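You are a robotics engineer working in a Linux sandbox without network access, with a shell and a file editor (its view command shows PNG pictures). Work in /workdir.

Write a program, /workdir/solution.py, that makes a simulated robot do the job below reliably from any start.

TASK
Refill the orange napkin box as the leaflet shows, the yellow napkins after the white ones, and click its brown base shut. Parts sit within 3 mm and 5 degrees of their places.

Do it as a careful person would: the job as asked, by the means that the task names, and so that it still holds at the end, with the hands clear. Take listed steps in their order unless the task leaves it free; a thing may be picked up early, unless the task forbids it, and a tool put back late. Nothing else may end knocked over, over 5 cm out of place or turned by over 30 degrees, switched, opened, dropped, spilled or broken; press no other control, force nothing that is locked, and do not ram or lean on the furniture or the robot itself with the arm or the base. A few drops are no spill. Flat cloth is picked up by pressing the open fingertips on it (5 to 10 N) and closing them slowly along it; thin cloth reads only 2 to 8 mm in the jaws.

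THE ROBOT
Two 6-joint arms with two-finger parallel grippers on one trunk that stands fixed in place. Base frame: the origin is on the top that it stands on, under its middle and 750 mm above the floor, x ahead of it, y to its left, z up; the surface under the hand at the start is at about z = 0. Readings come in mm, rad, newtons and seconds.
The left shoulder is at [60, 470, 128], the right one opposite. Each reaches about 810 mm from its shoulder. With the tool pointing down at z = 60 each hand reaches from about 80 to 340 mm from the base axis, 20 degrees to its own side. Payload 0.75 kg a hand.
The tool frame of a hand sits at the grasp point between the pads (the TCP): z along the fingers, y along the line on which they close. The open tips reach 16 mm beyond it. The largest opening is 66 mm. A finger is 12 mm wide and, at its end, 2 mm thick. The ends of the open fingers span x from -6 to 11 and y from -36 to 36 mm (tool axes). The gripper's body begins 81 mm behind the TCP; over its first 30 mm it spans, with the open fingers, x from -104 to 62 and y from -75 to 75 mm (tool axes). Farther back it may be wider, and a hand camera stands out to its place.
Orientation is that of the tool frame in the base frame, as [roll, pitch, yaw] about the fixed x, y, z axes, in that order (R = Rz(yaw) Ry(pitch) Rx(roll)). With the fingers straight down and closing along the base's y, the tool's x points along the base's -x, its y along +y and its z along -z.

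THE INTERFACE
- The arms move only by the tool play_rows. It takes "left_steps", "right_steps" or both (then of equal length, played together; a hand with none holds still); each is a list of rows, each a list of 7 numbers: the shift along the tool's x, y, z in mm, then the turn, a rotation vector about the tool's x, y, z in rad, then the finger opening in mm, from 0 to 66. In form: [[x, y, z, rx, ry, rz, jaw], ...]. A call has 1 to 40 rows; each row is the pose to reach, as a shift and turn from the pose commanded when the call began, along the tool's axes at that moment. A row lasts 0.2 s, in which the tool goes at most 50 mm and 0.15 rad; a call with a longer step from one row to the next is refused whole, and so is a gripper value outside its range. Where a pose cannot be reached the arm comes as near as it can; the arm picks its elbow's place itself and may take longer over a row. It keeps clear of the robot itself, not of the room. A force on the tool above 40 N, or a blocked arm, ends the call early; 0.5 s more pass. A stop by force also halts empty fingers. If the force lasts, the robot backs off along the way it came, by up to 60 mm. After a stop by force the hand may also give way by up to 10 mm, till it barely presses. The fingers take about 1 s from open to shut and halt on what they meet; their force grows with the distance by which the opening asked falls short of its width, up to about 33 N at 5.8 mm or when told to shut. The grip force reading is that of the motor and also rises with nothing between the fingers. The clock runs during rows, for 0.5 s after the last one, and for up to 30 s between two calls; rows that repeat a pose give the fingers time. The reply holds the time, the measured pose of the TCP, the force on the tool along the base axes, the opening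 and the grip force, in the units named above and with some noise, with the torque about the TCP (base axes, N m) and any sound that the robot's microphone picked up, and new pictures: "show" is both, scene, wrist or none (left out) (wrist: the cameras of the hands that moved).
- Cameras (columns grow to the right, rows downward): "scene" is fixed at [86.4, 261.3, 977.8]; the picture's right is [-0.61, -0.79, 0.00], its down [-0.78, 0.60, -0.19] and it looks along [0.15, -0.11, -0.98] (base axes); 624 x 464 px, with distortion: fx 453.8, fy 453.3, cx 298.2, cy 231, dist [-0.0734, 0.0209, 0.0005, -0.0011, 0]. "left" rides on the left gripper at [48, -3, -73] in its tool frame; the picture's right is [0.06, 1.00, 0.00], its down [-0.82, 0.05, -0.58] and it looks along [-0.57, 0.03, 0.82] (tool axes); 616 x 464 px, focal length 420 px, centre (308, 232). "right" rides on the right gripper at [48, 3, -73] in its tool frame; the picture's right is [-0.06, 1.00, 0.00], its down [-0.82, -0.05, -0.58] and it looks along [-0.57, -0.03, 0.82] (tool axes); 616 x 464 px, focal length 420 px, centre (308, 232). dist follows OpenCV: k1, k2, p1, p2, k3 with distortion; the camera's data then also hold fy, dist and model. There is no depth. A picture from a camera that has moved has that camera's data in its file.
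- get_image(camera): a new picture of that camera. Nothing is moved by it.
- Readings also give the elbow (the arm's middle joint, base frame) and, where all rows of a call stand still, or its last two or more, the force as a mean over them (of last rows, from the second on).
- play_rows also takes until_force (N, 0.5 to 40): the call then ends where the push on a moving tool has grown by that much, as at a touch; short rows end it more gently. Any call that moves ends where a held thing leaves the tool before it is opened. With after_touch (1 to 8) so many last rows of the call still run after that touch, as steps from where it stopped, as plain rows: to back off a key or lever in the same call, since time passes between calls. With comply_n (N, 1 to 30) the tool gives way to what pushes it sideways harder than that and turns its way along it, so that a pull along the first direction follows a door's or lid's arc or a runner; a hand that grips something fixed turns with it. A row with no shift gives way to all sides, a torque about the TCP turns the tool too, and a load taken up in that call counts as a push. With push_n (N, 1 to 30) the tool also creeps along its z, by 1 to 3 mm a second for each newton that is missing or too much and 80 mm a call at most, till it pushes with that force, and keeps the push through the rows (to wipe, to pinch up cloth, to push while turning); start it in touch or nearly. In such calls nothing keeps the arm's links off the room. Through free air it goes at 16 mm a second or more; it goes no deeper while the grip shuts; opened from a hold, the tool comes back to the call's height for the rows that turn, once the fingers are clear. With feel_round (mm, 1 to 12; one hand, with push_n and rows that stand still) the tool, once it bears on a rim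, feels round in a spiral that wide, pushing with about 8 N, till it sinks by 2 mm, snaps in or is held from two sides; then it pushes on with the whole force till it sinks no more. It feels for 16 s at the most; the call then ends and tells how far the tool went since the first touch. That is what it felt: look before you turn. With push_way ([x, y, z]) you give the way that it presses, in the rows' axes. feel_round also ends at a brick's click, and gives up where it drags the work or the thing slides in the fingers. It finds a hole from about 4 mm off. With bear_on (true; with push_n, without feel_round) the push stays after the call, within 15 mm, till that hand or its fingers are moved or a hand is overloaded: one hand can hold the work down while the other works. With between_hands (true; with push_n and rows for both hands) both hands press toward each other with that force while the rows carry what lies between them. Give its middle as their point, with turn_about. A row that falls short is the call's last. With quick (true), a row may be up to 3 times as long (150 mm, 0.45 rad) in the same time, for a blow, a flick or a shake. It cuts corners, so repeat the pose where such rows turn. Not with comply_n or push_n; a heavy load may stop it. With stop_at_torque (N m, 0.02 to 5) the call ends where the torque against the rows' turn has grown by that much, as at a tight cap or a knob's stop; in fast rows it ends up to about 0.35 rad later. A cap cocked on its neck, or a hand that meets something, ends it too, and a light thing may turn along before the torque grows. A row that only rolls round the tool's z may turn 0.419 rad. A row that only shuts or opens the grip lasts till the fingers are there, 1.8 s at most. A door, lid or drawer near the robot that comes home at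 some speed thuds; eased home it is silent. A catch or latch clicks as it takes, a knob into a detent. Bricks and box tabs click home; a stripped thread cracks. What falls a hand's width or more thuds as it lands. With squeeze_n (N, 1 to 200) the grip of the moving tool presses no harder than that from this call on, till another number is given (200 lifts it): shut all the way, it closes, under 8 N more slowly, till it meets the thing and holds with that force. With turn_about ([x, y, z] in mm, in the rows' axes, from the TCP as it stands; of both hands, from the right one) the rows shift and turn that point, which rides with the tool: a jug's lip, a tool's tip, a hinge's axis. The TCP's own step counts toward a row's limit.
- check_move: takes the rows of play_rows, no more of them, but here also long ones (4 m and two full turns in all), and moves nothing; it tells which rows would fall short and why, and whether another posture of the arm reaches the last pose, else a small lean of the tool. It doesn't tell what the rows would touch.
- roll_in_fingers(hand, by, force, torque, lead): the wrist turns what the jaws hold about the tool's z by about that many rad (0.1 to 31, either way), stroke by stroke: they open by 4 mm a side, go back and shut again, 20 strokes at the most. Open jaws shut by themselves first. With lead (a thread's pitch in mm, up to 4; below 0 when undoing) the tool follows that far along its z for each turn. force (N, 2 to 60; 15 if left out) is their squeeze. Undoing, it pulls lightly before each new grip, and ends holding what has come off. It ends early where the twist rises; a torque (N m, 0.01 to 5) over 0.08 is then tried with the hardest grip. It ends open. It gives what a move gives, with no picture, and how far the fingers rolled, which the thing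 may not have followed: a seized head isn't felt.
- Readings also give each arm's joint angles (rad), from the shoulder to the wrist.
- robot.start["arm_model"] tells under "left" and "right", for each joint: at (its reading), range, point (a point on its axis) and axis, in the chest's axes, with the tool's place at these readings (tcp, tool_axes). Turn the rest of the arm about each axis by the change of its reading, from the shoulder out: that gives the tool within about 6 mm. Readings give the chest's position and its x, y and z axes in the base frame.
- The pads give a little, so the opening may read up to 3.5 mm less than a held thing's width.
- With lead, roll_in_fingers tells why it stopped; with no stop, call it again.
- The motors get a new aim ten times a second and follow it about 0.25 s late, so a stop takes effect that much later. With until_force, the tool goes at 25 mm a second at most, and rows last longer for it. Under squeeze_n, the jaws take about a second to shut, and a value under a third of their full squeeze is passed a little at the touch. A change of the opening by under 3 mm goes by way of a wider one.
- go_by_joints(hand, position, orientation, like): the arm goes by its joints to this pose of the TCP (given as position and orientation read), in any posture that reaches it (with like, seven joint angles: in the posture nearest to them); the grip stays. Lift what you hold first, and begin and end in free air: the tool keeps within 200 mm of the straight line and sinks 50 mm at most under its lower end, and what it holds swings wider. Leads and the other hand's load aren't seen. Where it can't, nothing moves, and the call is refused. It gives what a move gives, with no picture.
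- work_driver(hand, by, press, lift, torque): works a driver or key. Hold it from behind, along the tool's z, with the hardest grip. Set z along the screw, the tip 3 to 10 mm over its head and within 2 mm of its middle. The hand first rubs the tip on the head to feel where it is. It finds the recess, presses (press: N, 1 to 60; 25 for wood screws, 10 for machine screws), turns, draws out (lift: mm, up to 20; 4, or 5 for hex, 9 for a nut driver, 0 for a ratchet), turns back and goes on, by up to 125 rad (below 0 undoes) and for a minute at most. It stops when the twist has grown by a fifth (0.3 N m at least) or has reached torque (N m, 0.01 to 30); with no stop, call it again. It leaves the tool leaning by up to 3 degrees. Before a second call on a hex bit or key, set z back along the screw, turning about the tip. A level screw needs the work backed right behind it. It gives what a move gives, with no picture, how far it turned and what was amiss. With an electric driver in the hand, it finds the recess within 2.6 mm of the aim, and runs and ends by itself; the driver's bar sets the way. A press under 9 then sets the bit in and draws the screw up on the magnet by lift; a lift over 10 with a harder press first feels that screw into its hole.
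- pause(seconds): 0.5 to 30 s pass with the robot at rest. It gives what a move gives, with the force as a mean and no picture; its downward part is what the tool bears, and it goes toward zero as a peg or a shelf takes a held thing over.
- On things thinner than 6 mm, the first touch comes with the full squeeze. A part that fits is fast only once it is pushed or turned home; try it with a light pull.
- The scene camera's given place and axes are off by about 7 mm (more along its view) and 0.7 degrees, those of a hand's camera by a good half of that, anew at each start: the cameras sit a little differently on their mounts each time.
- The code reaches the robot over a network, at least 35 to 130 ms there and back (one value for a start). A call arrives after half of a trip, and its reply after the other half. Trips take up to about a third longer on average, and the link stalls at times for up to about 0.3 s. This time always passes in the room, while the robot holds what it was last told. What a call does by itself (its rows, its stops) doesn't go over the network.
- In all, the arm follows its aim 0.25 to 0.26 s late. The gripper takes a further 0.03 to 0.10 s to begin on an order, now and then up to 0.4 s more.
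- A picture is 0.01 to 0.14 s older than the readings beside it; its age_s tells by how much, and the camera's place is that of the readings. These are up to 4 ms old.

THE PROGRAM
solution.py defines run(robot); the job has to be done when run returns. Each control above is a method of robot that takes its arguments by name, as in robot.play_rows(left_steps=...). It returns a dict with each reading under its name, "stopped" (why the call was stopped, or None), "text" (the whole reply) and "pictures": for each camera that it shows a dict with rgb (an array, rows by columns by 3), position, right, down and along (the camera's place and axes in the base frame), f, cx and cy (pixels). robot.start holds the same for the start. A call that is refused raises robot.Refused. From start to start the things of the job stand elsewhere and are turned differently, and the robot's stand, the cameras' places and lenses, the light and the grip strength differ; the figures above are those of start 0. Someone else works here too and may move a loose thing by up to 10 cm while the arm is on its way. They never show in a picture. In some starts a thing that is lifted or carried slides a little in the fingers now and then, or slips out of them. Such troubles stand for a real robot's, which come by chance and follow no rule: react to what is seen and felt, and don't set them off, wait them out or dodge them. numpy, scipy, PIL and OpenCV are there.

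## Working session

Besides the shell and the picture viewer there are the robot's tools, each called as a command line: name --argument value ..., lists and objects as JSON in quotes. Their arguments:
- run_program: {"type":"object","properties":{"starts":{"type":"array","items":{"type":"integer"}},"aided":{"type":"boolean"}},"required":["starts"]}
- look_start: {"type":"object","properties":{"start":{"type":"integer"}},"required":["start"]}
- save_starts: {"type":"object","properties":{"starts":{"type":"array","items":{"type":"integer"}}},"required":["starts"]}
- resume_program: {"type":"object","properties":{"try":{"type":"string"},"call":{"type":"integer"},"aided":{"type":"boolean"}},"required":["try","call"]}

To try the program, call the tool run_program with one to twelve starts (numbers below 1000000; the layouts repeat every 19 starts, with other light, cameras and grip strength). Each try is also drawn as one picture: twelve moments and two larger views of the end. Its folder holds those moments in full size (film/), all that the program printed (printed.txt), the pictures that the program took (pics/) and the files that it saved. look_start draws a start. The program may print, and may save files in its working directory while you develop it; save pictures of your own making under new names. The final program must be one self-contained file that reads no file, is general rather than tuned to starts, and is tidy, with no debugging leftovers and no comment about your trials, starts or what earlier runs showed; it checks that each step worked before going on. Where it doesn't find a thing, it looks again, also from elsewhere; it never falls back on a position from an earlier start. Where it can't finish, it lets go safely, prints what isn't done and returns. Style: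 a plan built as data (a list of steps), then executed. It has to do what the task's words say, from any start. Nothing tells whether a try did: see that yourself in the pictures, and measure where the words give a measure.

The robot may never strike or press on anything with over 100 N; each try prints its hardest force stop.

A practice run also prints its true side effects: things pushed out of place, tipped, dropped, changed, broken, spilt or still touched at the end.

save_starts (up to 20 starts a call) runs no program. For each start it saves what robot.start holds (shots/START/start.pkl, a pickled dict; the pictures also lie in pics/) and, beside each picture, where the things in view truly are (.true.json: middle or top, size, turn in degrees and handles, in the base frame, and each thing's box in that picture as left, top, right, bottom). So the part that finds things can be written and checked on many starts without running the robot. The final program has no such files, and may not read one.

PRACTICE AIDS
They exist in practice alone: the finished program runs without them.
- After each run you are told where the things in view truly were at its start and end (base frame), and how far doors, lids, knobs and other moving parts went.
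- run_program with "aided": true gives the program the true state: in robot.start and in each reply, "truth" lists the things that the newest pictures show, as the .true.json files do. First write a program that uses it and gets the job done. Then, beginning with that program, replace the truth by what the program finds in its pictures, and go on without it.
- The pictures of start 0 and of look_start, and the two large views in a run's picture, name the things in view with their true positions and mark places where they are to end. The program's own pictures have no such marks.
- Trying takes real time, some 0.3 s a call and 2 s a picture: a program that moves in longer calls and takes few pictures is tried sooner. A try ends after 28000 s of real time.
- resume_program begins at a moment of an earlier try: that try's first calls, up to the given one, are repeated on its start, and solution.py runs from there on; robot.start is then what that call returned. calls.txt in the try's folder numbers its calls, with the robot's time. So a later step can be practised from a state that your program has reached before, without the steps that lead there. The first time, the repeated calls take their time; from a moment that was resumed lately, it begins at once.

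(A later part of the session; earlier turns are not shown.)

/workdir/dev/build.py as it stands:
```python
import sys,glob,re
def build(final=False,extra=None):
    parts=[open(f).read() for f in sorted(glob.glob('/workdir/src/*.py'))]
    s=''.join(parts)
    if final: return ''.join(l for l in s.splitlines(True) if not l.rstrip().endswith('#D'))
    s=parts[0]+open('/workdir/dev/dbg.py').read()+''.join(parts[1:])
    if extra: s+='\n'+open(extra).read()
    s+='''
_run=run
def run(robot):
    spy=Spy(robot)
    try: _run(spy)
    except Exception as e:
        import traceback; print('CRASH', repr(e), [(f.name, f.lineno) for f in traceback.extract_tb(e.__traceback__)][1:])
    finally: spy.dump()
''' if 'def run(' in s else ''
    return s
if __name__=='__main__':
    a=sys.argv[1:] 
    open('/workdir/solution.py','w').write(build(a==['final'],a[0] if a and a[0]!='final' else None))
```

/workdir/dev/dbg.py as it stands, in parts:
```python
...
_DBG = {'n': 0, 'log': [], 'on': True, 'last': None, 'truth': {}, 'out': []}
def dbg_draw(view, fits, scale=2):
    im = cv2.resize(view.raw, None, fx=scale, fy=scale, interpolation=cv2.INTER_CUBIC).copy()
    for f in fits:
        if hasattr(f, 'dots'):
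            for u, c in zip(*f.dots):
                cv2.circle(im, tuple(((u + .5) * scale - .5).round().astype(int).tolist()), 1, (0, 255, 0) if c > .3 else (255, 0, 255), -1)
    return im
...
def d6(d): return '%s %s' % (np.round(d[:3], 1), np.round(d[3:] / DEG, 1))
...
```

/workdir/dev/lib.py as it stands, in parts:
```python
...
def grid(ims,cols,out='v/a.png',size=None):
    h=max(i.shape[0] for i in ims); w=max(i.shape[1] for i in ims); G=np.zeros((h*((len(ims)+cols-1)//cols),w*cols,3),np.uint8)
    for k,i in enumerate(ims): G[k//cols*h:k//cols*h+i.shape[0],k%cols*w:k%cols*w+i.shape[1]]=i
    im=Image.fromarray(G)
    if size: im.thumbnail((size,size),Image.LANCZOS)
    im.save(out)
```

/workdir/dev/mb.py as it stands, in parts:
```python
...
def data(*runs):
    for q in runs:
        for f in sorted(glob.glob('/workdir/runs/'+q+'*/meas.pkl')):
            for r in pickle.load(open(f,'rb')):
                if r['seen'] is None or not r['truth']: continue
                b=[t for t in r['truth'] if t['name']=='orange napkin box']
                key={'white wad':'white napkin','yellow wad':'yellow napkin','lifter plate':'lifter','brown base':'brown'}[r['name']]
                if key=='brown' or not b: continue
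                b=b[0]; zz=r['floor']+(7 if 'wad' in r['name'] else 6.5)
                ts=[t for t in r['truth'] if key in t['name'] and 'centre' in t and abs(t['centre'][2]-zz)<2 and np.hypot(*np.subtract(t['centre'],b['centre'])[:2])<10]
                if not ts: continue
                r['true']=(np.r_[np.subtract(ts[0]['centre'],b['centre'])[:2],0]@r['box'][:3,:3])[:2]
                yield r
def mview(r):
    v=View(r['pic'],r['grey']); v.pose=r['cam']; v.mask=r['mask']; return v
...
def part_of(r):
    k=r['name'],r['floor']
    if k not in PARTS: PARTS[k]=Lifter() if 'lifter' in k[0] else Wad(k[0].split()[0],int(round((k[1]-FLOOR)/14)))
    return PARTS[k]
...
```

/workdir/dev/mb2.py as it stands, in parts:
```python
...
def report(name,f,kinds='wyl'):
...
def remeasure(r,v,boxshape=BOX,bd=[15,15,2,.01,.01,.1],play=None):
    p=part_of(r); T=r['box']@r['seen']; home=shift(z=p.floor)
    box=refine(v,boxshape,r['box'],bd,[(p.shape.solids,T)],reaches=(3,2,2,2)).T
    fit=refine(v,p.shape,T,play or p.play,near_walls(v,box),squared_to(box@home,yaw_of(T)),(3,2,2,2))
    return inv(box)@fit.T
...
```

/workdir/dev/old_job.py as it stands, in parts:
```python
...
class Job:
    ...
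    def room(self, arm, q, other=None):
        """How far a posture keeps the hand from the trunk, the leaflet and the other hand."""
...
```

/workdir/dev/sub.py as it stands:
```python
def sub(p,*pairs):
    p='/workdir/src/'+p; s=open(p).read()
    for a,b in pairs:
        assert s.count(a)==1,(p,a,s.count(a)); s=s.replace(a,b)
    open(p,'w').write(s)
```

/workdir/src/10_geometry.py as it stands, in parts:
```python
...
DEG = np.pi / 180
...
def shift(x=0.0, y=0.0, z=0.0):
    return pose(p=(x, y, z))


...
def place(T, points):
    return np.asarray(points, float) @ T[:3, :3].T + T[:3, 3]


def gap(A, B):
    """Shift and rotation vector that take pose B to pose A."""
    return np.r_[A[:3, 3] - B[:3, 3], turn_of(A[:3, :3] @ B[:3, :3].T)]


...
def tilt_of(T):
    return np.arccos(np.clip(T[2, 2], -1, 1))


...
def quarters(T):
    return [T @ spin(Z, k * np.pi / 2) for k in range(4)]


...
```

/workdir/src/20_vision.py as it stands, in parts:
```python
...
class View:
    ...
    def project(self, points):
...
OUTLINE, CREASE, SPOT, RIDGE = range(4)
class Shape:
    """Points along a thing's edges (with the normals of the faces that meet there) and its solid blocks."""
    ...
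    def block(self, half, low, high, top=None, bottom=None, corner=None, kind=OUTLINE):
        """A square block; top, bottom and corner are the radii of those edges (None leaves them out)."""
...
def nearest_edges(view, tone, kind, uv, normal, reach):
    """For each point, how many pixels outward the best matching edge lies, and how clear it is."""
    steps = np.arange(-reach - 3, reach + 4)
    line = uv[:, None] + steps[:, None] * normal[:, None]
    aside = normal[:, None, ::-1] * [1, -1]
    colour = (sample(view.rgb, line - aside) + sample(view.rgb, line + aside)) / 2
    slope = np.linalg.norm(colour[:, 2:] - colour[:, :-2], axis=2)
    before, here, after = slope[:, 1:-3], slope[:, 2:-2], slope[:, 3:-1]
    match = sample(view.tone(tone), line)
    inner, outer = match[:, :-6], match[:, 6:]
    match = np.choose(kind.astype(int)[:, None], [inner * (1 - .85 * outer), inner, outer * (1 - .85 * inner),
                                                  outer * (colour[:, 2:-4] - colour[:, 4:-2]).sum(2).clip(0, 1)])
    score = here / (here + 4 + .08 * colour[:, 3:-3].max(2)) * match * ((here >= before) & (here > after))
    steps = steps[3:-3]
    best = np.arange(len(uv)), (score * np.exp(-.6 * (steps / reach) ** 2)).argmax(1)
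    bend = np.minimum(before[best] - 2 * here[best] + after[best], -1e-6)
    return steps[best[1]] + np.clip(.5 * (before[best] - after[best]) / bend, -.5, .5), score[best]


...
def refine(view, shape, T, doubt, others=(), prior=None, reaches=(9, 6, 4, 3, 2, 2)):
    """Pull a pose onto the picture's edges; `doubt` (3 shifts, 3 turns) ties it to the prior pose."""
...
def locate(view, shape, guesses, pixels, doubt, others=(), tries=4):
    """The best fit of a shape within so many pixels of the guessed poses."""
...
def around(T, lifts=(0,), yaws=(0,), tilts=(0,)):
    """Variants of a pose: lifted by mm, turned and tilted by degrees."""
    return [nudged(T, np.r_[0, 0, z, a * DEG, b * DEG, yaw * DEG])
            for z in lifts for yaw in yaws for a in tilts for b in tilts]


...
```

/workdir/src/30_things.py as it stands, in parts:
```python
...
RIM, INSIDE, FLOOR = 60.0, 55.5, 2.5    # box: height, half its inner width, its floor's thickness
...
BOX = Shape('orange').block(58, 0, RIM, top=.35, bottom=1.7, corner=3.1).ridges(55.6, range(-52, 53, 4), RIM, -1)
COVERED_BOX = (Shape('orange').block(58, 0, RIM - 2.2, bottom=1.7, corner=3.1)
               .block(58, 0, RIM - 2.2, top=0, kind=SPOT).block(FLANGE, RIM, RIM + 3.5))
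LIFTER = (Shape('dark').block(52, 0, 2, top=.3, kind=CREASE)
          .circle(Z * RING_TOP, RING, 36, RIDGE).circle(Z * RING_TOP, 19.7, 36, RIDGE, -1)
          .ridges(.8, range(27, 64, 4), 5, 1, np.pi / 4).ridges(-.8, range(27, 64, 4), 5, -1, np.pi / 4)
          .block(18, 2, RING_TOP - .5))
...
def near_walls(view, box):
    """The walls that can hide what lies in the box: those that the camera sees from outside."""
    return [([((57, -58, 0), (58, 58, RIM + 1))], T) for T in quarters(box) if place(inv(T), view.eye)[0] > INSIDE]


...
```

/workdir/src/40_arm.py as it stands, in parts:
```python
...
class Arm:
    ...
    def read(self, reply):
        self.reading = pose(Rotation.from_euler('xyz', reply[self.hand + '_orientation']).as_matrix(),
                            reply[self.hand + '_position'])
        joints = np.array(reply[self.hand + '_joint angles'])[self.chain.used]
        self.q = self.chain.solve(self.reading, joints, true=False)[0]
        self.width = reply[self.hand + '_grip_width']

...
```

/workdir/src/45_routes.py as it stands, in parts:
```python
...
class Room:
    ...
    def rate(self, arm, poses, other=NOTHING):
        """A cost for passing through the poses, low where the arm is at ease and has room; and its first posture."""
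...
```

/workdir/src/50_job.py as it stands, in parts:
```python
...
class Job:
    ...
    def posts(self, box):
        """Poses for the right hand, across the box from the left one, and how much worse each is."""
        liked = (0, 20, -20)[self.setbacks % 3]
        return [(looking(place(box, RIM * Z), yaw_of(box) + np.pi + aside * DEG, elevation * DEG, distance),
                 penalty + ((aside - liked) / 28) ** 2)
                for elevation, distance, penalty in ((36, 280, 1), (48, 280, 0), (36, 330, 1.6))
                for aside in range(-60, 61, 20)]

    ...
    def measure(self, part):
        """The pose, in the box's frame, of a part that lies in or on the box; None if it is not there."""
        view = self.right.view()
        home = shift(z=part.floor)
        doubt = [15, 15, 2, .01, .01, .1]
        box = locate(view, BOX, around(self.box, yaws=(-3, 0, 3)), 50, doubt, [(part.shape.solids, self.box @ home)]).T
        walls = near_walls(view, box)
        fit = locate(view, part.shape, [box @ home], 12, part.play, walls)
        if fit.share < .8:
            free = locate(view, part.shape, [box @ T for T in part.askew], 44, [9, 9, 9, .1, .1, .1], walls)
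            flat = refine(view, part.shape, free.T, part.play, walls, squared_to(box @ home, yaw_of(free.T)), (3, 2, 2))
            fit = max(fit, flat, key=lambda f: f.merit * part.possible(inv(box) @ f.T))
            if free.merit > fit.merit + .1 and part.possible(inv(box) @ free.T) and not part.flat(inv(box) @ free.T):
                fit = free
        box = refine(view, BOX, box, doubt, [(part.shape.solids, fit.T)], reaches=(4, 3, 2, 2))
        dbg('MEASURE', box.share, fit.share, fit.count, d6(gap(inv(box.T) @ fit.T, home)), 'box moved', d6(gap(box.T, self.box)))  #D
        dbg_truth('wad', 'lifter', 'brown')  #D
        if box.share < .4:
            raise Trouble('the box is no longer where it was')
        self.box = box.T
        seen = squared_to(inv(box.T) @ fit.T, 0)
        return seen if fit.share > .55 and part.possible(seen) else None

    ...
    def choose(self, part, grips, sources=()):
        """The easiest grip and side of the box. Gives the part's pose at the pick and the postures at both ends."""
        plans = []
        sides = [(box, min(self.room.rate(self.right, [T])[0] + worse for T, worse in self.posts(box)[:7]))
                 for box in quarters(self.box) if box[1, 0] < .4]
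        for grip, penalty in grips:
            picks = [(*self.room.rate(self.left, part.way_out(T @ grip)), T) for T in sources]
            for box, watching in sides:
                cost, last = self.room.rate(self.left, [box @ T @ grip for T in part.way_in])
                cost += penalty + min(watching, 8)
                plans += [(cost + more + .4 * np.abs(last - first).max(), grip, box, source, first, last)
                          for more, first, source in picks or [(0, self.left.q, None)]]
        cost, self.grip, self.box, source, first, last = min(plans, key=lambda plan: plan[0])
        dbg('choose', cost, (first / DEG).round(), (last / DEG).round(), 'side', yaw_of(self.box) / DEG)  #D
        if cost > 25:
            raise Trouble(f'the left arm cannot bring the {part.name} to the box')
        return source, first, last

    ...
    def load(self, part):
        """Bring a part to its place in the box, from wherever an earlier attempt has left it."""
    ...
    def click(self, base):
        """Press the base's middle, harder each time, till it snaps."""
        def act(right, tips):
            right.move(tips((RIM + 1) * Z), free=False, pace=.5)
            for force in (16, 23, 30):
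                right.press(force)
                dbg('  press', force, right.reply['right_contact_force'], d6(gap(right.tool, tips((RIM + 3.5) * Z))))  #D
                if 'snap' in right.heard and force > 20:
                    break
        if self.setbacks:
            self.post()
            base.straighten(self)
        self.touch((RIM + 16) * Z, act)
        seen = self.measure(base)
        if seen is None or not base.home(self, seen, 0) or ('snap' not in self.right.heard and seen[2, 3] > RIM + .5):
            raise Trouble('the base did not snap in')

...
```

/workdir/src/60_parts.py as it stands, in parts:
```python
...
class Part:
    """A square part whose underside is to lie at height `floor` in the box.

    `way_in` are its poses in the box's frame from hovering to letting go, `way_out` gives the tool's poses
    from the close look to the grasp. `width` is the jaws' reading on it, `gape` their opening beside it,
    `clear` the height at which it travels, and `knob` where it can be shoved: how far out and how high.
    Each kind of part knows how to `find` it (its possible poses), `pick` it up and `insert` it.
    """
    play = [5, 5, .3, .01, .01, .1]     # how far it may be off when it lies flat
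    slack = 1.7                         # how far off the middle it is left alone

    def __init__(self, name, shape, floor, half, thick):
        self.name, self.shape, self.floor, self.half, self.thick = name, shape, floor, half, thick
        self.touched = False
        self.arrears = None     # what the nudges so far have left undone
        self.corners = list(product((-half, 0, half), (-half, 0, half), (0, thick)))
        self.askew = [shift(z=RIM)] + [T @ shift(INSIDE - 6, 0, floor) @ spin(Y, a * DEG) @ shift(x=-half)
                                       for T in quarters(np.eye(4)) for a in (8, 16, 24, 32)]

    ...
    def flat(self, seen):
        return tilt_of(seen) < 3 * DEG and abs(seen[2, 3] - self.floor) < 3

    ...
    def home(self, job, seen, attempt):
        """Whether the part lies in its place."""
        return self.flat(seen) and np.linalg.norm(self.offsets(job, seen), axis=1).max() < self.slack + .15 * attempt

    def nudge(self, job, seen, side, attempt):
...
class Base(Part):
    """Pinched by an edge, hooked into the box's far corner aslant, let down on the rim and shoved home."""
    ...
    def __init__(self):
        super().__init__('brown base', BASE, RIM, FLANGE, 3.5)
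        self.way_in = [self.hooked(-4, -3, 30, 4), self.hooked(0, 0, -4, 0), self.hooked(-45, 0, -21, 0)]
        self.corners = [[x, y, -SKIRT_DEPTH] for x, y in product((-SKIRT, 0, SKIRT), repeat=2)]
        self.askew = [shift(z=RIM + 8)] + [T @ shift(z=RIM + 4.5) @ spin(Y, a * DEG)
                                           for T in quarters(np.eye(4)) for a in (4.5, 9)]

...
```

```bash
cd /workdir && rm -rf src_bak_028 && cp -r src src_bak_028 && cat > /tmp/e.py <<'EOF'
exec(open('/workdir/dev/sub.py').read())
sub('30_things.py',
("""COVERED_BOX = (Shape""","""# Blur displaces the rim's thin inner lines, so measuring goes by the outline alone.
BOX_OUTLINE = Shape('orange').block(58, 0, RIM, top=.2, bottom=2.2, corner=3.1)
COVERED_BOX = (Shape"""))
sub('50_job.py',
("""        home = shift(z=part.floor)
        doubt = [15, 15, 2, .01, .01, .1]
        box = locate(view, BOX, around(self.box, yaws=(-3, 0, 3)), 50, doubt, [(part.shape.solids, self.box @ home)]).T
        walls""","""        home = shift(z=part.floor)
        doubt = [1, 1, 1, .01, .01, .1]
        box = locate(view, BOX, around(self.box, yaws=(-3, 0, 3)), 50, [15, 15, 2, .01, .01, .1],
                     [(part.shape.solids, self.box @ home)]).T
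        box = refine(view, BOX_OUTLINE, box, doubt, [(part.shape.solids, box @ home)], reaches=(3, 2, 2)).T
        walls"""),
("""box = refine(view, BOX, box, doubt, [(part.shape.solids, fit.T)], reaches=(4, 3, 2, 2))""",
 """box = refine(view, BOX_OUTLINE, box, doubt, [(part.shape.solids, fit.T)], reaches=(4, 3, 2, 2))"""),
("""        sides = [(box, min(self.room.rate(self.right, [T])[0] + worse for T, worse in self.posts(box)[:7]))
                 for box in quarters(self.box) if box[1, 0] < .4]
""","""        sides = [(box, min(8, *(self.room.rate(self.right, [T])[0] + worse for T, worse in self.posts(box)[:7]))
                  + (3 if turned and part.below else 0))
                 for turned, box in enumerate(quarters(self.box)) if box[1, 0] < .4]
"""),
("""            for box, watching in sides:
""","""            for box, side_cost in sides:
"""),
("cost += penalty + min(watching, 8)","cost += penalty + side_cost"))
sub('60_parts.py',
("""    play = [5, 5, .3, .01, .01, .1]     # how far it may be off when it lies flat
    slack = 1.7                         # how far off the middle it is left alone
""","""    play = [5, 5, .4, .01, .01, .1]     # how far it may be off when it lies flat
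    slack = 1.7                         # how far off the middle it is left alone
    below = None                        # a part that it drags along, and that was laid in from the same side
"""),
("""        \"\"\"Whether the part lies in its place.\"\"\"
        return self.flat(seen) and np.linalg.norm(self.offsets(job, seen), axis=1).max() < self.slack + .15 * attempt
""","""        \"\"\"Whether the part lies in its place, or as near to it as the part below allows.\"\"\"
        if not self.flat(seen):
            return False
        offsets = self.offsets(job, seen)
        return (np.linalg.norm(offsets, axis=1).max() < self.slack + .15 * attempt
                or np.linalg.norm(offsets.mean(0)) < .6)
"""))
EOF
python3 /tmp/e.py && grep -n "def quarters" -A4 src/10_geometry.py && cat > /tmp/t.py <<'EOF'
exec(open('/workdir/dev/mb2.py').read())
class R: pass
def full(r):
    j=object.__new__(Job); j.right=R(); j.right.view=lambda: mview(r); j.box=r['before']
    return j.measure(part_of(r))
report('new',full)
# bases
import time
for q in ('024','026','027','028'):
    for f in sorted(glob.glob('/workdir/runs/'+q+'*/meas.pkl')):
        out=[]
        for r in pickle.load(open(f,'rb')):
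            if r['name']!='brown base' : continue
            j=object.__new__(Job); j.right=R(); j.right.view=lambda: mview(r); j.box=r['before']; _DBG['out']=[]
            s=j.measure(Base())
            out.append('%s -> %s %s'%(r['seen'][:3,3].round(1),s[:3,3].round(1),_DBG['out'][0].split()[2]))
        if out: print(f.split('/')[-2],' | '.join(out))
EOF
export OMP_NUM_THREADS=1 OPENBLAS_NUM_THREADS=1; time python3 /tmp/t.py
```

```text
94:def quarters(T):
95-    return [T @ spin(Z, k * np.pi / 2) for k in range(4)]
96-
97-
98-def squared_to(T, yaw):
new | w mean [0.05 0.13] sd [0.27 0.23] max 0.7 | y mean [ 0.16 -0.  ] sd [0.38 0.39] max 1.2 | l mean [-0.03 -0.23] sd [0.76 0.38] max 3.1  | first -2.57 sd 0.37 [np.float64(-0.3), np.float64(-0.1), np.float64(-0.2)]
024_start48 [-0.3  0.1 60.2] -> [-0.4  0.1 60.5] 1.0 | [-0.3  0.1 58.9] -> [-0.4  0.1 59.3] 1.0
024_start49 [-0.2 -0.1 61.3] -> [-0.2 -0.1 61.6] 1.0 | [-0.1 -0.  60.1] -> [-0.1 -0.1 60.5] 1.0
024_start50 [-1.1 -0.  63.2] -> [-1.2 -0.  63.5] 1.0 | [-0.2  0.  60.2] -> [-0.2  0.  60.6] 1.0 | [-0.3  0.1 58.9] -> [-0.3  0.1 59.2] 1.0
026_start301 [-0.4 -0.1 60.3] -> [-0.4 -0.1 60.6] 1.0 | [-0.3 -0.  59.3] -> [-0.4  0.  59.6] 1.0
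026_start302 [-18.9   0.3  64.6] -> [-18.9   0.3  64.8] 1.0 | [-0.4  0.  60.5] -> [-0.4  0.  60.9] 1.0 | [-0.4  0.1 59.3] -> [-0.4  0.1 59.6] 1.0
026_start304 [-1.2  0.1 63.8] -> [-1.3  0.1 64.1] 1.0 | [-0.2  0.  60.6] -> [-0.3  0.  60.9] 1.0 | [-0.4 -0.  59.5] -> [-0.4 -0.  59.8] 1.0
027_start304 [-1.7  0.3 63.7] -> [-1.8  0.3 64. ] 1.0 | [-0.2 -0.  60.6] -> [-0.2 -0.  60.9] 1.0 | [-0.5  0.1 59.4] -> [-0.5  0.1 59.8] 1.0
027_start399 [-0.5 -0.1 60.3] -> [-0.6 -0.1 60.6] 1.0 | [-0.5 -0.  59. ] -> [-0.6 -0.  59.4] 1.0
027_start400 [-0.4  0.1 60.4] -> [-0.4  0.1 60.7] 1.0 | [-0.5  0.1 59.2] -> [-0.5  0.1 59.5] 1.0
027_start402 [-0.3  0.1 61. ] -> [-0.4  0.1 61.3] 1.0 | [-0.4  0.  59.7] -> [-0.4  0.  60. ] 1.0
027_start403 [-1.6  0.4 64.2] -> [-1.7  0.4 64.5] 1.0 | [-0.5  0.2 61.2] -> [-0.6  0.2 61.5] 1.0 | [-0.4  0.1 60.3] -> [-0.4  0.1 60.6] 1.0
027_start408 [-0.4  0.2 61.5] -> [-0.4  0.2 61.8] 1.0 | [-0.2 -0.1 60.2] -> [ 0.  -0.1 60.6] 1.0
027_start411 [-1.5  0.1 63.5] -> [-1.5  0.1 63.8] 1.0 | [-0.2  0.1 60.2] -> [-0.2  0.1 60.6] 1.0 | [-0.4  0.1 59.2] -> [-0.4  0.1 59.5] 1.0
027_start413 [-0.3 -0.1 60.3] -> [-0.3 -0.1 60.6] 1.0 | [-0.3  0.  59.2] -> [-0.3  0.  59.5] 1.0
027_start417 [-0.7 -0.1 59.9] -> [-0.7 -0.1 60.2] 1.0 | [-0.9  0.1 59. ] -> [-1.   0.1 59.2] 1.0
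028_start406 [-0.5  0.1 60.6] -> [-0.4  0.1 60.9] 1.0 | [-0.3  0.1 59.2] -> [-0.4  0.1 59.5] 1.0
028_start407 [-0.1 -0.  61.2] -> [-0.2 -0.  61.5] 1.0 | [-0.1  0.1 60. ] -> [-0.2  0.1 60.4] 1.0
028_start409 [-1.3  0.3 63.2] -> [-1.3  0.3 63.6] 1.0 | [-0.2  0.1 60.1] -> [-0.2  0.1 60.4] 1.0 | [-0.5  0.1 58.7] -> [-0.5  0.1 59. ] 1.0
028_start410 [-0.2 -0.1 61.4] -> [-0.3 -0.1 61.8] 1.0 | [-0.2 -0.1 60.2] -> [-0.3 -0.2 60.6] 1.0
028_start412 [-0.4 -0.2 60.2] -> [-0.3 -0.2 60.6] 1.0 | [-0.3  0.1 59.2] -> [-0.3  0.1 59.5] 1.0
028_start414 [-0.3 -0.1 60.7] -> [-0.3 -0.1 61. ] 1.0 | [-0.4  0.1 59.7] -> [-0.4  0.1 60. ] 1.0
028_start415 [-0.6  0.2 64. ] -> [-0.7  0.2 64.3] 1.0 | [-0.1 -0.1 60.7] -> [-0.5 -0.1 60.9] 1.0 | [-0.4  0.1 59.6] -> [-0.3  0.1 59.9] 1.0
028_start416 [-0.3  0.3 60.7] -> [-0.3  0.3 61. ] 1.0 | [-0.4  0.1 59.6] -> [-0.3  0.1 59.9] 1.0
028_start418 [-3.6 -0.1 63.3] -> [-3.6 -0.1 63.6] 1.0 | [-0.4 -0.1 60.1] -> [-0.5 -0.  60.5] 1.0 | [-0.8  0.  59.2] -> [-0.8  0.  59.5] 1.0
028_start419 [-2.5  0.3 64. ] -> [-2.5  0.3 64.3] 0.98 | [-0.2 -0.  60.7] -> [-0.3 -0.  61. ] 1.0 | [-0.3  0.1 59.7] -> [-0.3  0.1 60. ] 1.0
028_start421 [-0.4  0.1 60.5] -> [-0.5  0.1 60.8] 1.0 | [-0.4  0.  59.2] -> [-0.4  0.  59.6] 1.0
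real	0m57.000s
user	1m0.737s
sys	0m6.656s
```

```bash
cd /workdir && cat > /tmp/t.py <<'EOF'
exec(open('/workdir/dev/mb2.py').read())
class R: pass
ims=[]
def full(r):
    j=object.__new__(Job); j.right=R(); v=mview(r); j.right.view=lambda: v; j.box=r['before']; _DBG['out']=[]
    s=j.measure(part_of(r)); e=s[:2,3]-r['true']
    print(r['run'],r['call'],'old',r['seen'][:3,3]-[0,0,r['floor']],'%.1f'%(tilt_of(r['seen'])/DEG),'new',s[:3,3]-[0,0,r['floor']],'%.1f'%(tilt_of(s)/DEG),'true',r['true'],_DBG['out'][0].split()[2:5],'<<<' if abs(e[0])>1.2 else '')
    if abs(e[0])>1.2:
        f=refine(v,LIFTER,j.box@s,[.01,.01,.01,1e-4,1e-4,1e-4],near_walls(v,j.box),None,(2,)); im=dbg_draw(v,[f],3)
        c=(v.project(place(r['box'],[[0,0,45]]))[0]*3).astype(int); ims.append((255*(im[c[1]-200:c[1]+200,c[0]-380:c[0]+380]/255)**.6).astype(np.uint8))
    return s
report('new',full,'l')
grid(ims,2)
EOF
export OMP_NUM_THREADS=1 OPENBLAS_NUM_THREADS=1; time python3 /tmp/t.py 2>&1 | grep -v Warn
```

```text
  return _methods._mean(a, axis=axis, dtype=dtype,
  ret = ret.dtype.type(ret / rcount)
  ret = _var(a, axis=axis, dtype=dtype, out=out, ddof=ddof,
  arrmean = um.true_divide(arrmean, div, out=arrmean,
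  ret = ret.dtype.type(ret / rcount)
024_start41 140 old [ 0.08 -0.69 -0.15] 0.8 new [ 0.14 -0.62 -0.38] 0.3 true [0. 0.] ['1.0', '0.86', '124.33'] 
024_start48 165 old [ 1.42 -0.4  -0.11] 1.2 new [ 1.64 -0.45 -0.28] 0.1 true [0.91 0.42] ['0.9', '0.77', '110.75'] 
024_start49 148 old [-0.72 -0.02 -0.08] 0.7 new [-0.69 -0.01 -0.33] 0.3 true [-0.99  0.1 ] ['0.97', '0.83', '120.73'] 
024_start50 146 old [0.61 0.14 0.02] 0.7 new [ 0.62  0.11 -0.21] 0.2 true [0.87 0.5 ] ['0.96', '0.8', '115.09'] 
026_start301 142 old [ 0.36  0.98 -0.24] 0.2 new [ 0.2   0.95 -0.31] 0.3 true [0.13 0.99] ['0.97', '0.86', '124.02'] 
026_start302 206 old [ 1.24  0.27 -0.09] 1.1 new [ 1.43  0.17 -0.28] 0.1 true [1.96 0.41] ['0.89', '0.8', '115.81'] 
026_start304 186 old [0.4  0.53 0.09] 0.3 new [0.61 0.7  0.1 ] 0.2 true [-0.51  0.86] ['0.91', '0.84', '120.73'] 
027_start304 163 old [ 0.27  0.45 -0.13] 0.3 new [ 0.04  0.44 -0.32] 0.2 true [0. 0.] ['0.98', '0.91', '131.01'] 
027_start399 148 old [ 2.9  -0.36 -0.14] 0.2 new [ 2.57 -0.35 -0.33] 0.2 true [2.23 0.13] ['1.0', '0.86', '120.98'] 
027_start399 159 old [-0.55 -2.1  -0.12] 0.1 new [-0.87 -2.08 -0.31] 0.2 true [-1.23 -1.87] ['1.0', '0.85', '124.53'] 
027_start399 167 old [-0.58 -2.22 -0.16] 0.3 new [-0.82 -2.23 -0.29] 0.3 true [-1.23 -1.87] ['1.0', '0.82', '120.07'] 
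027_start399 175 old [-0.62 -2.18 -0.14] 0.2 new [-0.93 -2.18 -0.32] 0.2 true [-1.23 -1.87] ['1.0', '0.84', '122.06'] 
027_start400 147 old [ 0.8  -0.29 -0.13] 0.3 new [-3.05  0.12 -3.11] 0.2 true [0. 0.] ['0.98', '0.87', '125.53'] <<<
027_start401 135 old [ 1.45 -0.5  -0.08] 0.5 new [ 1.07 -0.5  -0.43] 0.3 true [ 0.8  -0.59] ['0.98', '0.83', '119.89'] 
027_start402 132 old [-0.81  0.43 -0.13] 0.5 new [-0.94  0.46 -0.27] 0.1 true [-0.87  0.49] ['0.99', '0.9', '130.78'] 
027_start403 145 old [ 0.27  0.41 -0.07] 1.1 new [ 0.66  0.28 -0.24] 0.3 true [0.24 0.97] ['0.94', '0.71', '102.18'] 
027_start404 143 old [ 3.06  0.12 -0.18] 0.2 new [ 2.55  0.02 -0.19] 0.9 true [2.8  0.41] ['0.97', '0.86', '120.48'] 
027_start404 154 old [ 0.1   0.64 -0.04] 0.8 new [-0.42  0.53  0.06] 1.5 true [0.6 0.8] ['0.94', '0.86', '122.78'] 
027_start405 148 old [ 1.79 -0.33  0.01] 1.0 new [ 1.25 -0.66 -0.06] 1.9 true [2.79 0.49] ['0.84', '0.76', '106.24'] <<<
027_start408 130 old [ 1.3   0.05 -0.17] 0.9 new [ 1.42  0.07 -0.34] 0.1 true [ 0.98 -0.18] ['0.97', '0.84', '120.57'] 
027_start411 139 old [-0.67  0.12 -0.08] 0.1 new [-0.85  0.12 -0.25] 0.2 true [0. 0.] ['0.98', '0.78', '113.95'] 
027_start413 199 old [2.48 1.47 0.07] 0.1 new [ 2.5   1.51 -0.04] 0.2 true [2.41 2.04] ['0.77', '0.79', '106.04'] 
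027_start413 210 old [-0.92 -1.5   0.06] 0.5 new [-0.91 -1.57 -0.17] 0.2 true [-1.49 -1.67] ['0.78', '0.81', '117.26'] 
027_start417 141 old [ 1.81  0.6  -0.18] 0.2 new [ 1.56  0.62 -0.36] 0.3 true [1.6  1.21] ['0.99', '0.84', '120.77'] 
027_start417 152 old [ 0.5  -0.27 -0.16] 0.2 new [ 0.25 -0.26 -0.32] 0.3 true [0. 0.] ['0.99', '0.87', '124.81'] 
028_start406 127 old [-0.05  0.99  0.04] 0.7 new [-0.13  0.94 -0.22] 0.3 true [-0.17  0.98] ['0.99', '0.8', '116.41'] 
028_start407 166 old [-2.16 -0.35 -0.14] 0.2 new [-2.4  -0.34 -0.28] 0.3 true [-2.99 -0.27] ['0.98', '0.9', '133.88'] 
028_start407 177 old [ 1.45  0.82 -0.08] 0.2 new [ 1.17  0.84 -0.23] 0.2 true [0.91 1.09] ['0.97', '0.9', '129.97'] 
028_start409 178 old [-0.73 -0.11 -0.1 ] 1.4 new [-0.39 -0.13 -0.28] 0.1 true [-0.41  0.91] ['0.91', '0.74', '108.42'] 
028_start410 138 old [-3.77 -0.41 -0.09] 1.1 new [-4.32 -0.76 -0.04] 1.9 true [-4.08 -0.56] ['0.88', '0.82', '119.81'] 
028_start410 149 old [-3.78 -0.4  -0.02] 1.2 new [-4.35 -0.7   0.03] 2.0 true [-4.08 -0.56] ['0.89', '0.87', '127.23'] 
028_start410 157 old [-3.47 -0.41  0.01] 1.2 new [-4.03 -0.75  0.07] 2.0 true [-3.09 -0.67] ['0.88', '0.85', '124.27'] 
028_start410 165 old [-1.91  0.05  0.  ] 1.2 new [-2.46 -0.35  0.05] 2.0 true [-1.99  0.22] ['0.88', '0.85', '122.65'] 
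028_start412 166 old [0.93 0.25 0.05] 0.8 new [ 0.86  0.2  -0.26] 0.3 true [0.81 0.58] ['0.97', '0.84', '120.6'] 
028_start414 164 old [ 0.13  0.83 -0.03] 1.3 new [ 0.56  0.7  -0.18] 0.3 true [-0.19  0.98] ['1.0', '0.73', '104.93'] 
028_start415 165 old [ 1.45  0.94 -0.07] 0.1 new [ 1.23  0.94 -0.17] 0.3 true [1.12 0.86] ['0.97', '0.85', '123.08'] 
028_start415 176 old [ 1.15  0.84 -0.09] 0.1 new [ 0.94  0.85 -0.22] 0.3 true [0.13 0.99] ['0.98', '0.88', '127.06'] 
028_start416 145 old [ 0.37 -0.59 -0.17] 0.7 new [-0.07 -0.66 -0.12] 1.5 true [ 0.19 -0.98] ['0.93', '0.91', '130.95'] 
028_start418 135 old [ 2.23 -0.3  -0.1 ] 0.2 new [ 1.91 -0.28 -0.23] 0.3 true [ 1.37 -0.36] ['1.0', '0.66', '94.39'] 
028_start418 146 old [ 0.59 -0.77 -0.11] 0.3 new [ 0.29 -0.78 -0.21] 0.3 true [-0.86 -0.51] ['0.99', '0.72', '103.42'] 
028_start419 162 old [-0.05  1.38 -0.11] 0.3 new [-0.15  1.38 -0.26] 0.2 true [-0.46  1.95] ['0.99', '0.81', '117.98'] 
028_start420 138 old [ 1.11 -0.9  -0.15] 0.4 new [ 0.76 -0.91 -0.42] 0.3 true [ 0.8 -0.6] ['0.99', '0.84', '122.35'] 
028_start421 234 old [-1.17  0.09 -0.12] 0.8 new [-1.69  0.11 -0.04] 1.6 true [-1.39 -0.28] ['0.99', '0.92', '132.17'] 
Traceback (most recent call last):
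  File "/tmp/t.py", line 12, in <module>
    report('new',full,'l')
    ~~~~~~^^^^^^^^^^^^^^^^
  File "<string>", line 18, in report
IndexError: invalid index to scalar variable.
real	0m9.192s
user	0m10.185s
sys	0m0.564s
```

View /workdir/v/a.png

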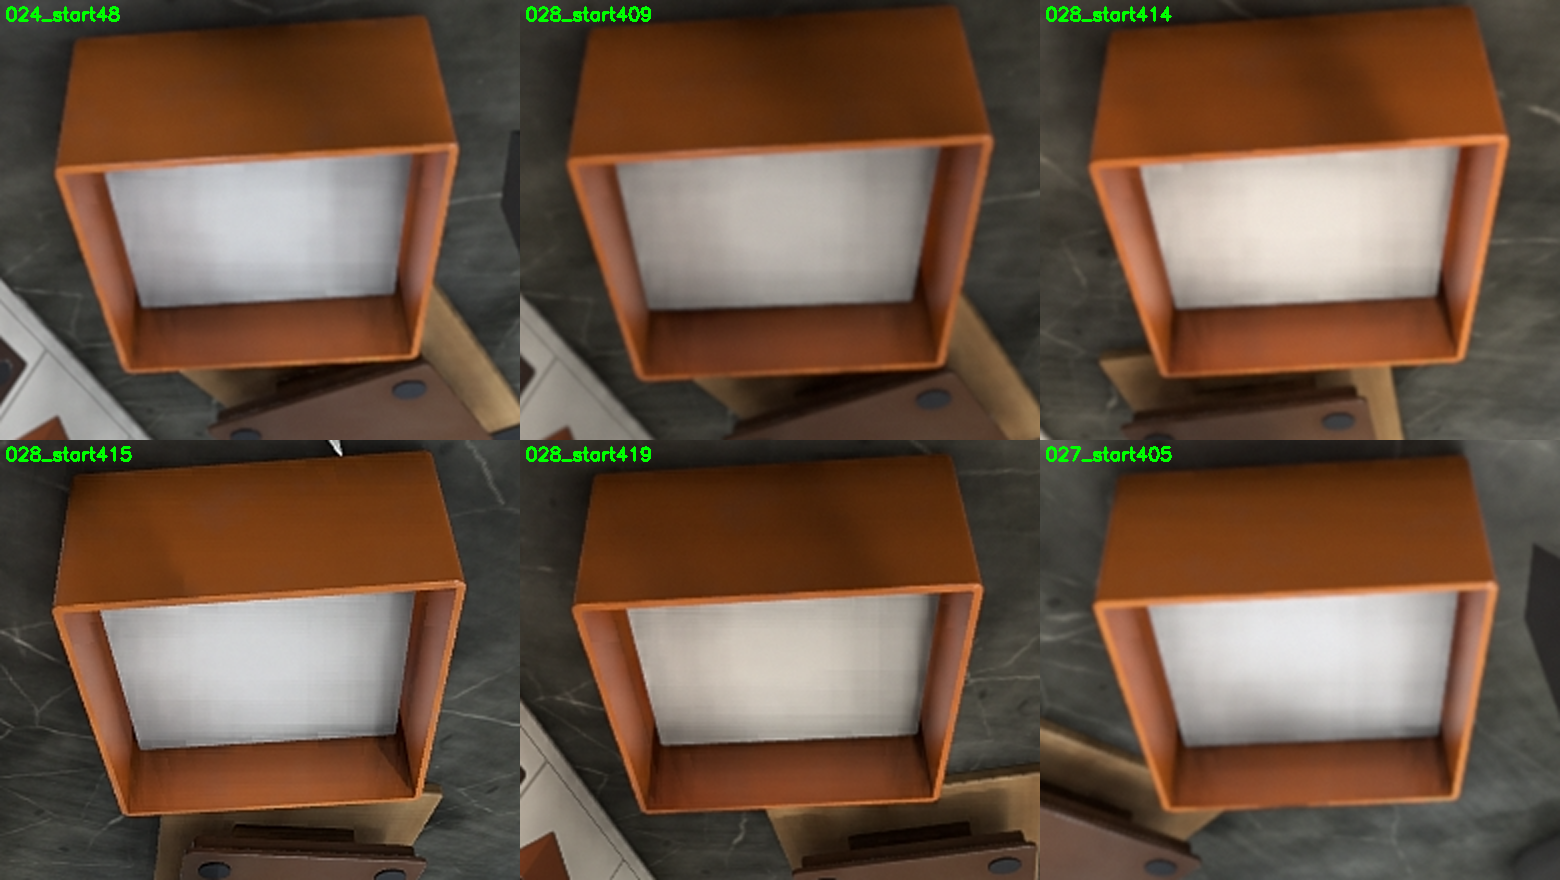

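```bash
cd /workdir && cat > /tmp/t.py <<'EOF'
exec(open('/workdir/dev/mb2.py').read())
class R: pass
ims=[]
for r in E:
    if (r['run'],r['call']) not in (('028_start410',138),('027_start405',148),('028_start421',234),('027_start400',147)): continue
    j=object.__new__(Job); j.right=R(); v=mview(r); j.right.view=lambda: v; j.box=r['before']; _DBG['out']=[]
    s=j.measure(part_of(r)); print(r['run'],d6(gap(j.box,r['before'])),d6(gap(r['box'],r['before'])),tilt_of(j.box)/DEG,tilt_of(r['box'])/DEG,tilt_of(j.box@s)/DEG)
    t=[.01,.01,.01,1e-4,1e-4,1e-4]
    f=refine(v,LIFTER,j.box@s,t,near_walls(v,j.box),None,(2,)); g=refine(v,BOX_OUTLINE,j.box,t,[(LIFTER.solids,j.box@s)],None,(2,)); im=dbg_draw(v,[f,g],3)
    c=(v.project(place(r['box'],[[0,0,35]]))[0]*3).astype(int); ims.append((255*(im[c[1]-310:c[1]+310,c[0]-390:c[0]+390]/255)**.7).astype(np.uint8))
grid(ims,2)
EOF
export OMP_NUM_THREADS=1 OPENBLAS_NUM_THREADS=1; time python3 /tmp/t.py 2>&1 | grep -v Warn
```

```text
027_start400 [0.2 0.3 0.4] [ 0.2 -0.   0. ] [0.3 0.6 0.2] [0.1 0.  0. ] 0.1981691051367246 0.11514307340416448 0.3628696380444426
027_start405 [ 1.3 -0.6  0. ] [-0.6 -1.  -0.6] [ 0.2 -0.1  0.2] [-0.  -0.  -0.1] 1.1075172087527174 0.03477290188860359 0.8195460317894473
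028_start410 [ 0.6 -0.7 -0.5] [-1.3 -0.6 -0.5] [-0.   0.2 -0.3] [-0.4 -0.1 -0. ] 1.4569692542725468 0.42468245753155975 0.4891730765567693
028_start421 [ 0.6 -0.9 -1. ] [-1.5 -0.9  0. ] [ 0.2 -0.3 -0.6] [-0.7 -0.4  0. ] 1.8286991674693855 0.8701133747540445 0.24774886190668183
real	0m1.979s
user	0m1.937s
sys	0m0.192s
```

View /workdir/v/a.png

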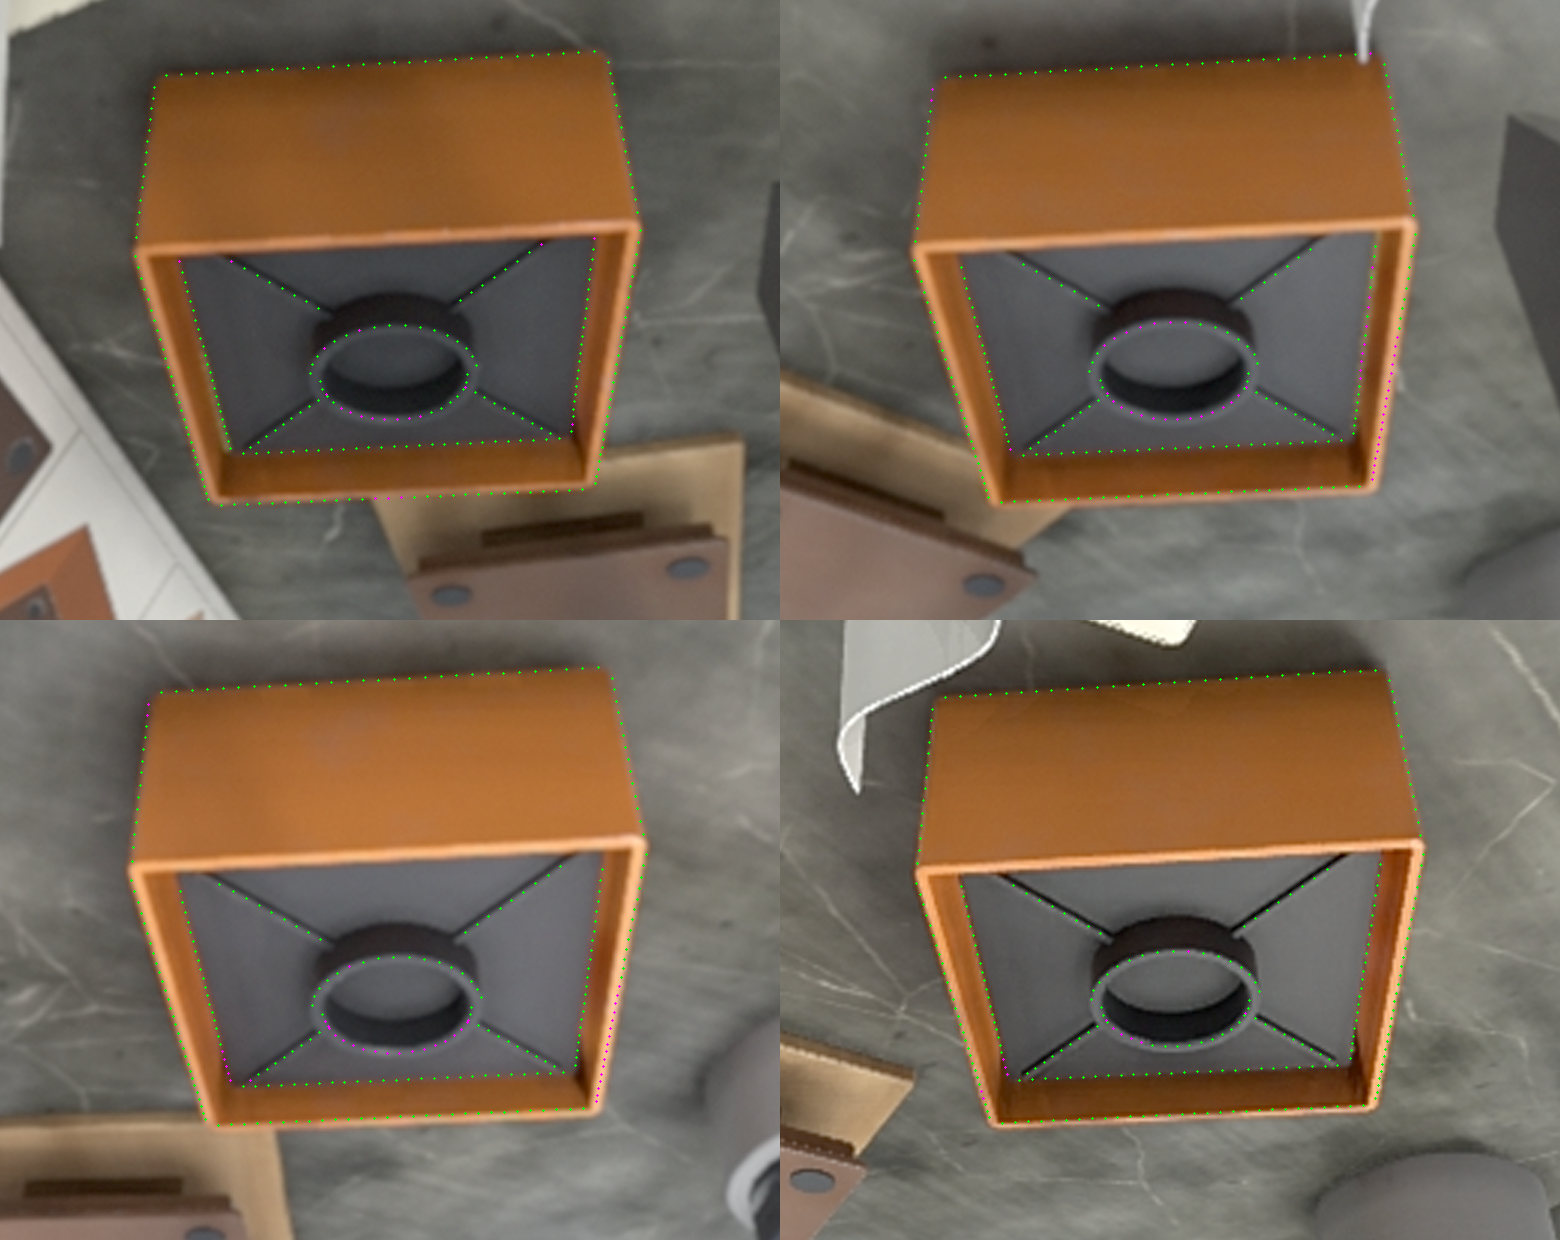

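```bash
cd /workdir && cat > /tmp/e.py <<'EOF'
exec(open('/workdir/dev/sub.py').read())
sub('20_vision.py',
("""    steps = steps[3:-3]
""","""    if tone == 'orange':        # at the rim's inner edge the orange grows outward, at an outline it fades
        warmth = colour[..., 0] - colour[..., 2]
        score *= (kind != OUTLINE)[:, None] | (warmth[:, 4:-2] < warmth[:, 2:-4])
    steps = steps[3:-3]
"""))
sub('60_parts.py',("return tilt_of(seen) < 3 * DEG and abs(seen[2, 3] - self.floor) < 3","return tilt_of(seen) < 3 * DEG and seen[2, 3] < self.floor + 3"))
sub('50_job.py',("seen[2, 3] > RIM + .5)","seen[2, 3] > RIM + .7)"))
EOF
python3 /tmp/e.py; cat > /tmp/t.py <<'EOF'
exec(open('/workdir/dev/mb2.py').read())
class R: pass
S=[]
def full(r):
    j=object.__new__(Job); j.right=R(); v=mview(r); j.right.view=lambda: v; j.box=r['before']; _DBG['out']=[]
    s=j.measure(part_of(r)); e=s[:2,3]-r['true']; S.append([float(_DBG['out'][0].split()[2]),tilt_of(s)/DEG,tilt_of(j.box)/DEG])
    if abs(e[0])>1.2 or S[-1][1]>.8 or S[-1][0]<.9: print(r['run'],r['call'],r['name'],'old',r['seen'][:3,3]-[0,0,r['floor']],'%.1f'%(tilt_of(r['seen'])/DEG),'new',s[:3,3]-[0,0,r['floor']],'%.1f'%(tilt_of(s)/DEG),'true',r['true'],_DBG['out'][0].split()[2:5])
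    return s
report('new',full); print(np.mean(S,0),np.min(S,0),np.max(S,0))
report('ridge',lambda r:remeasure(r,mview(r)))
EOF
export OMP_NUM_THREADS=1 OPENBLAS_NUM_THREADS=1; time python3 /tmp/t.py 2>&1 | grep -v Warn
```

```text
026_start302 206 lifter plate old [ 1.24  0.27 -0.09] 1.1 new [ 1.47  0.16 -0.25] 0.1 true [1.96 0.41] ['0.89', '0.8', '114.85']
027_start405 148 lifter plate old [ 1.79 -0.33  0.01] 1.0 new [ 1.27 -0.66 -0.05] 1.9 true [2.79 0.49] ['0.82', '0.76', '106.25']
027_start413 199 lifter plate old [2.48 1.47 0.07] 0.1 new [ 2.51  1.49 -0.03] 0.2 true [2.41 2.04] ['0.77', '0.79', '106.98']
027_start413 210 lifter plate old [-0.92 -1.5   0.06] 0.5 new [-0.91 -1.57 -0.17] 0.2 true [-1.49 -1.67] ['0.78', '0.81', '117.26']
028_start409 36 white wad old [-4.07 -0.86  0.12] 0.3 new [-2.53 -0.83 -0.1 ] 0.2 true [-1.82 -0.83] ['0.89', '0.98', '57.0']
028_start409 86 white wad old [-3.33  1.32  0.18] 0.4 new [-1.96  1.29 -0.06] 0.3 true [-1.74  1.41] ['0.89', '1.0', '66.0']
028_start420 111 yellow wad old [-1.35  0.   -0.1 ] 0.1 new [-1.55  0.02 -0.18] 0.1 true [-2.8  -0.41] ['1.0', '1.0', '72.0']
new | w mean [0.05 0.13] sd [0.27 0.23] max 0.7 | y mean [ 0.16 -0.  ] sd [0.38 0.39] max 1.2 | l mean [ 0.18 -0.22] sd [0.49 0.38] max 1.5  | first -2.57 sd 0.37 [np.float64(-0.3), np.float64(-0.1), np.float64(-0.2)]
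[0.97 0.16 0.45] [0.77 0.04 0.02] [1.   1.88 1.69]
ridge | w mean [-0.19  0.1 ] sd [0.5  0.23] max 1.7 | y mean [ 0.03 -0.01] sd [0.57 0.4 ] max 1.5 | l mean [ 0.14 -0.2 ] sd [0.46 0.35] max 1.0  | first -2.82 sd 0.60 [np.float64(-1.2), np.float64(-1.7), np.float64(-1.4)]
real	0m45.066s
user	0m47.596s
sys	0m4.630s
```

```bash
cd /workdir && python3 dev/build.py && python3 -c "import ast;ast.parse(open('solution.py').read())" && export OMP_NUM_THREADS=1 && timeout 500 python3 dev/dry.py - 2 5 2>&1 | tail -8
```

```text
 2 (208,-71) arm 92 w:l/trave.swing trunk 104 l:r/settl.follo leaf -11 b:l/move.follo rack 1 b:l/settl.follo elbow 25 s | 280/37/0 330/36/0 280/49/0  g1@-144 g0@-144 g2@-144 
 5 (261,-56) arm 55 b:l/trave.swing trunk 114 b:l/move.follo leaf -11 y:l/move.follo rack 3 b:l/settl.follo elbow 25 s | 280/37/0 330/36/0 280/49/0  g1@-142 g0@-51 g1@-51 
```

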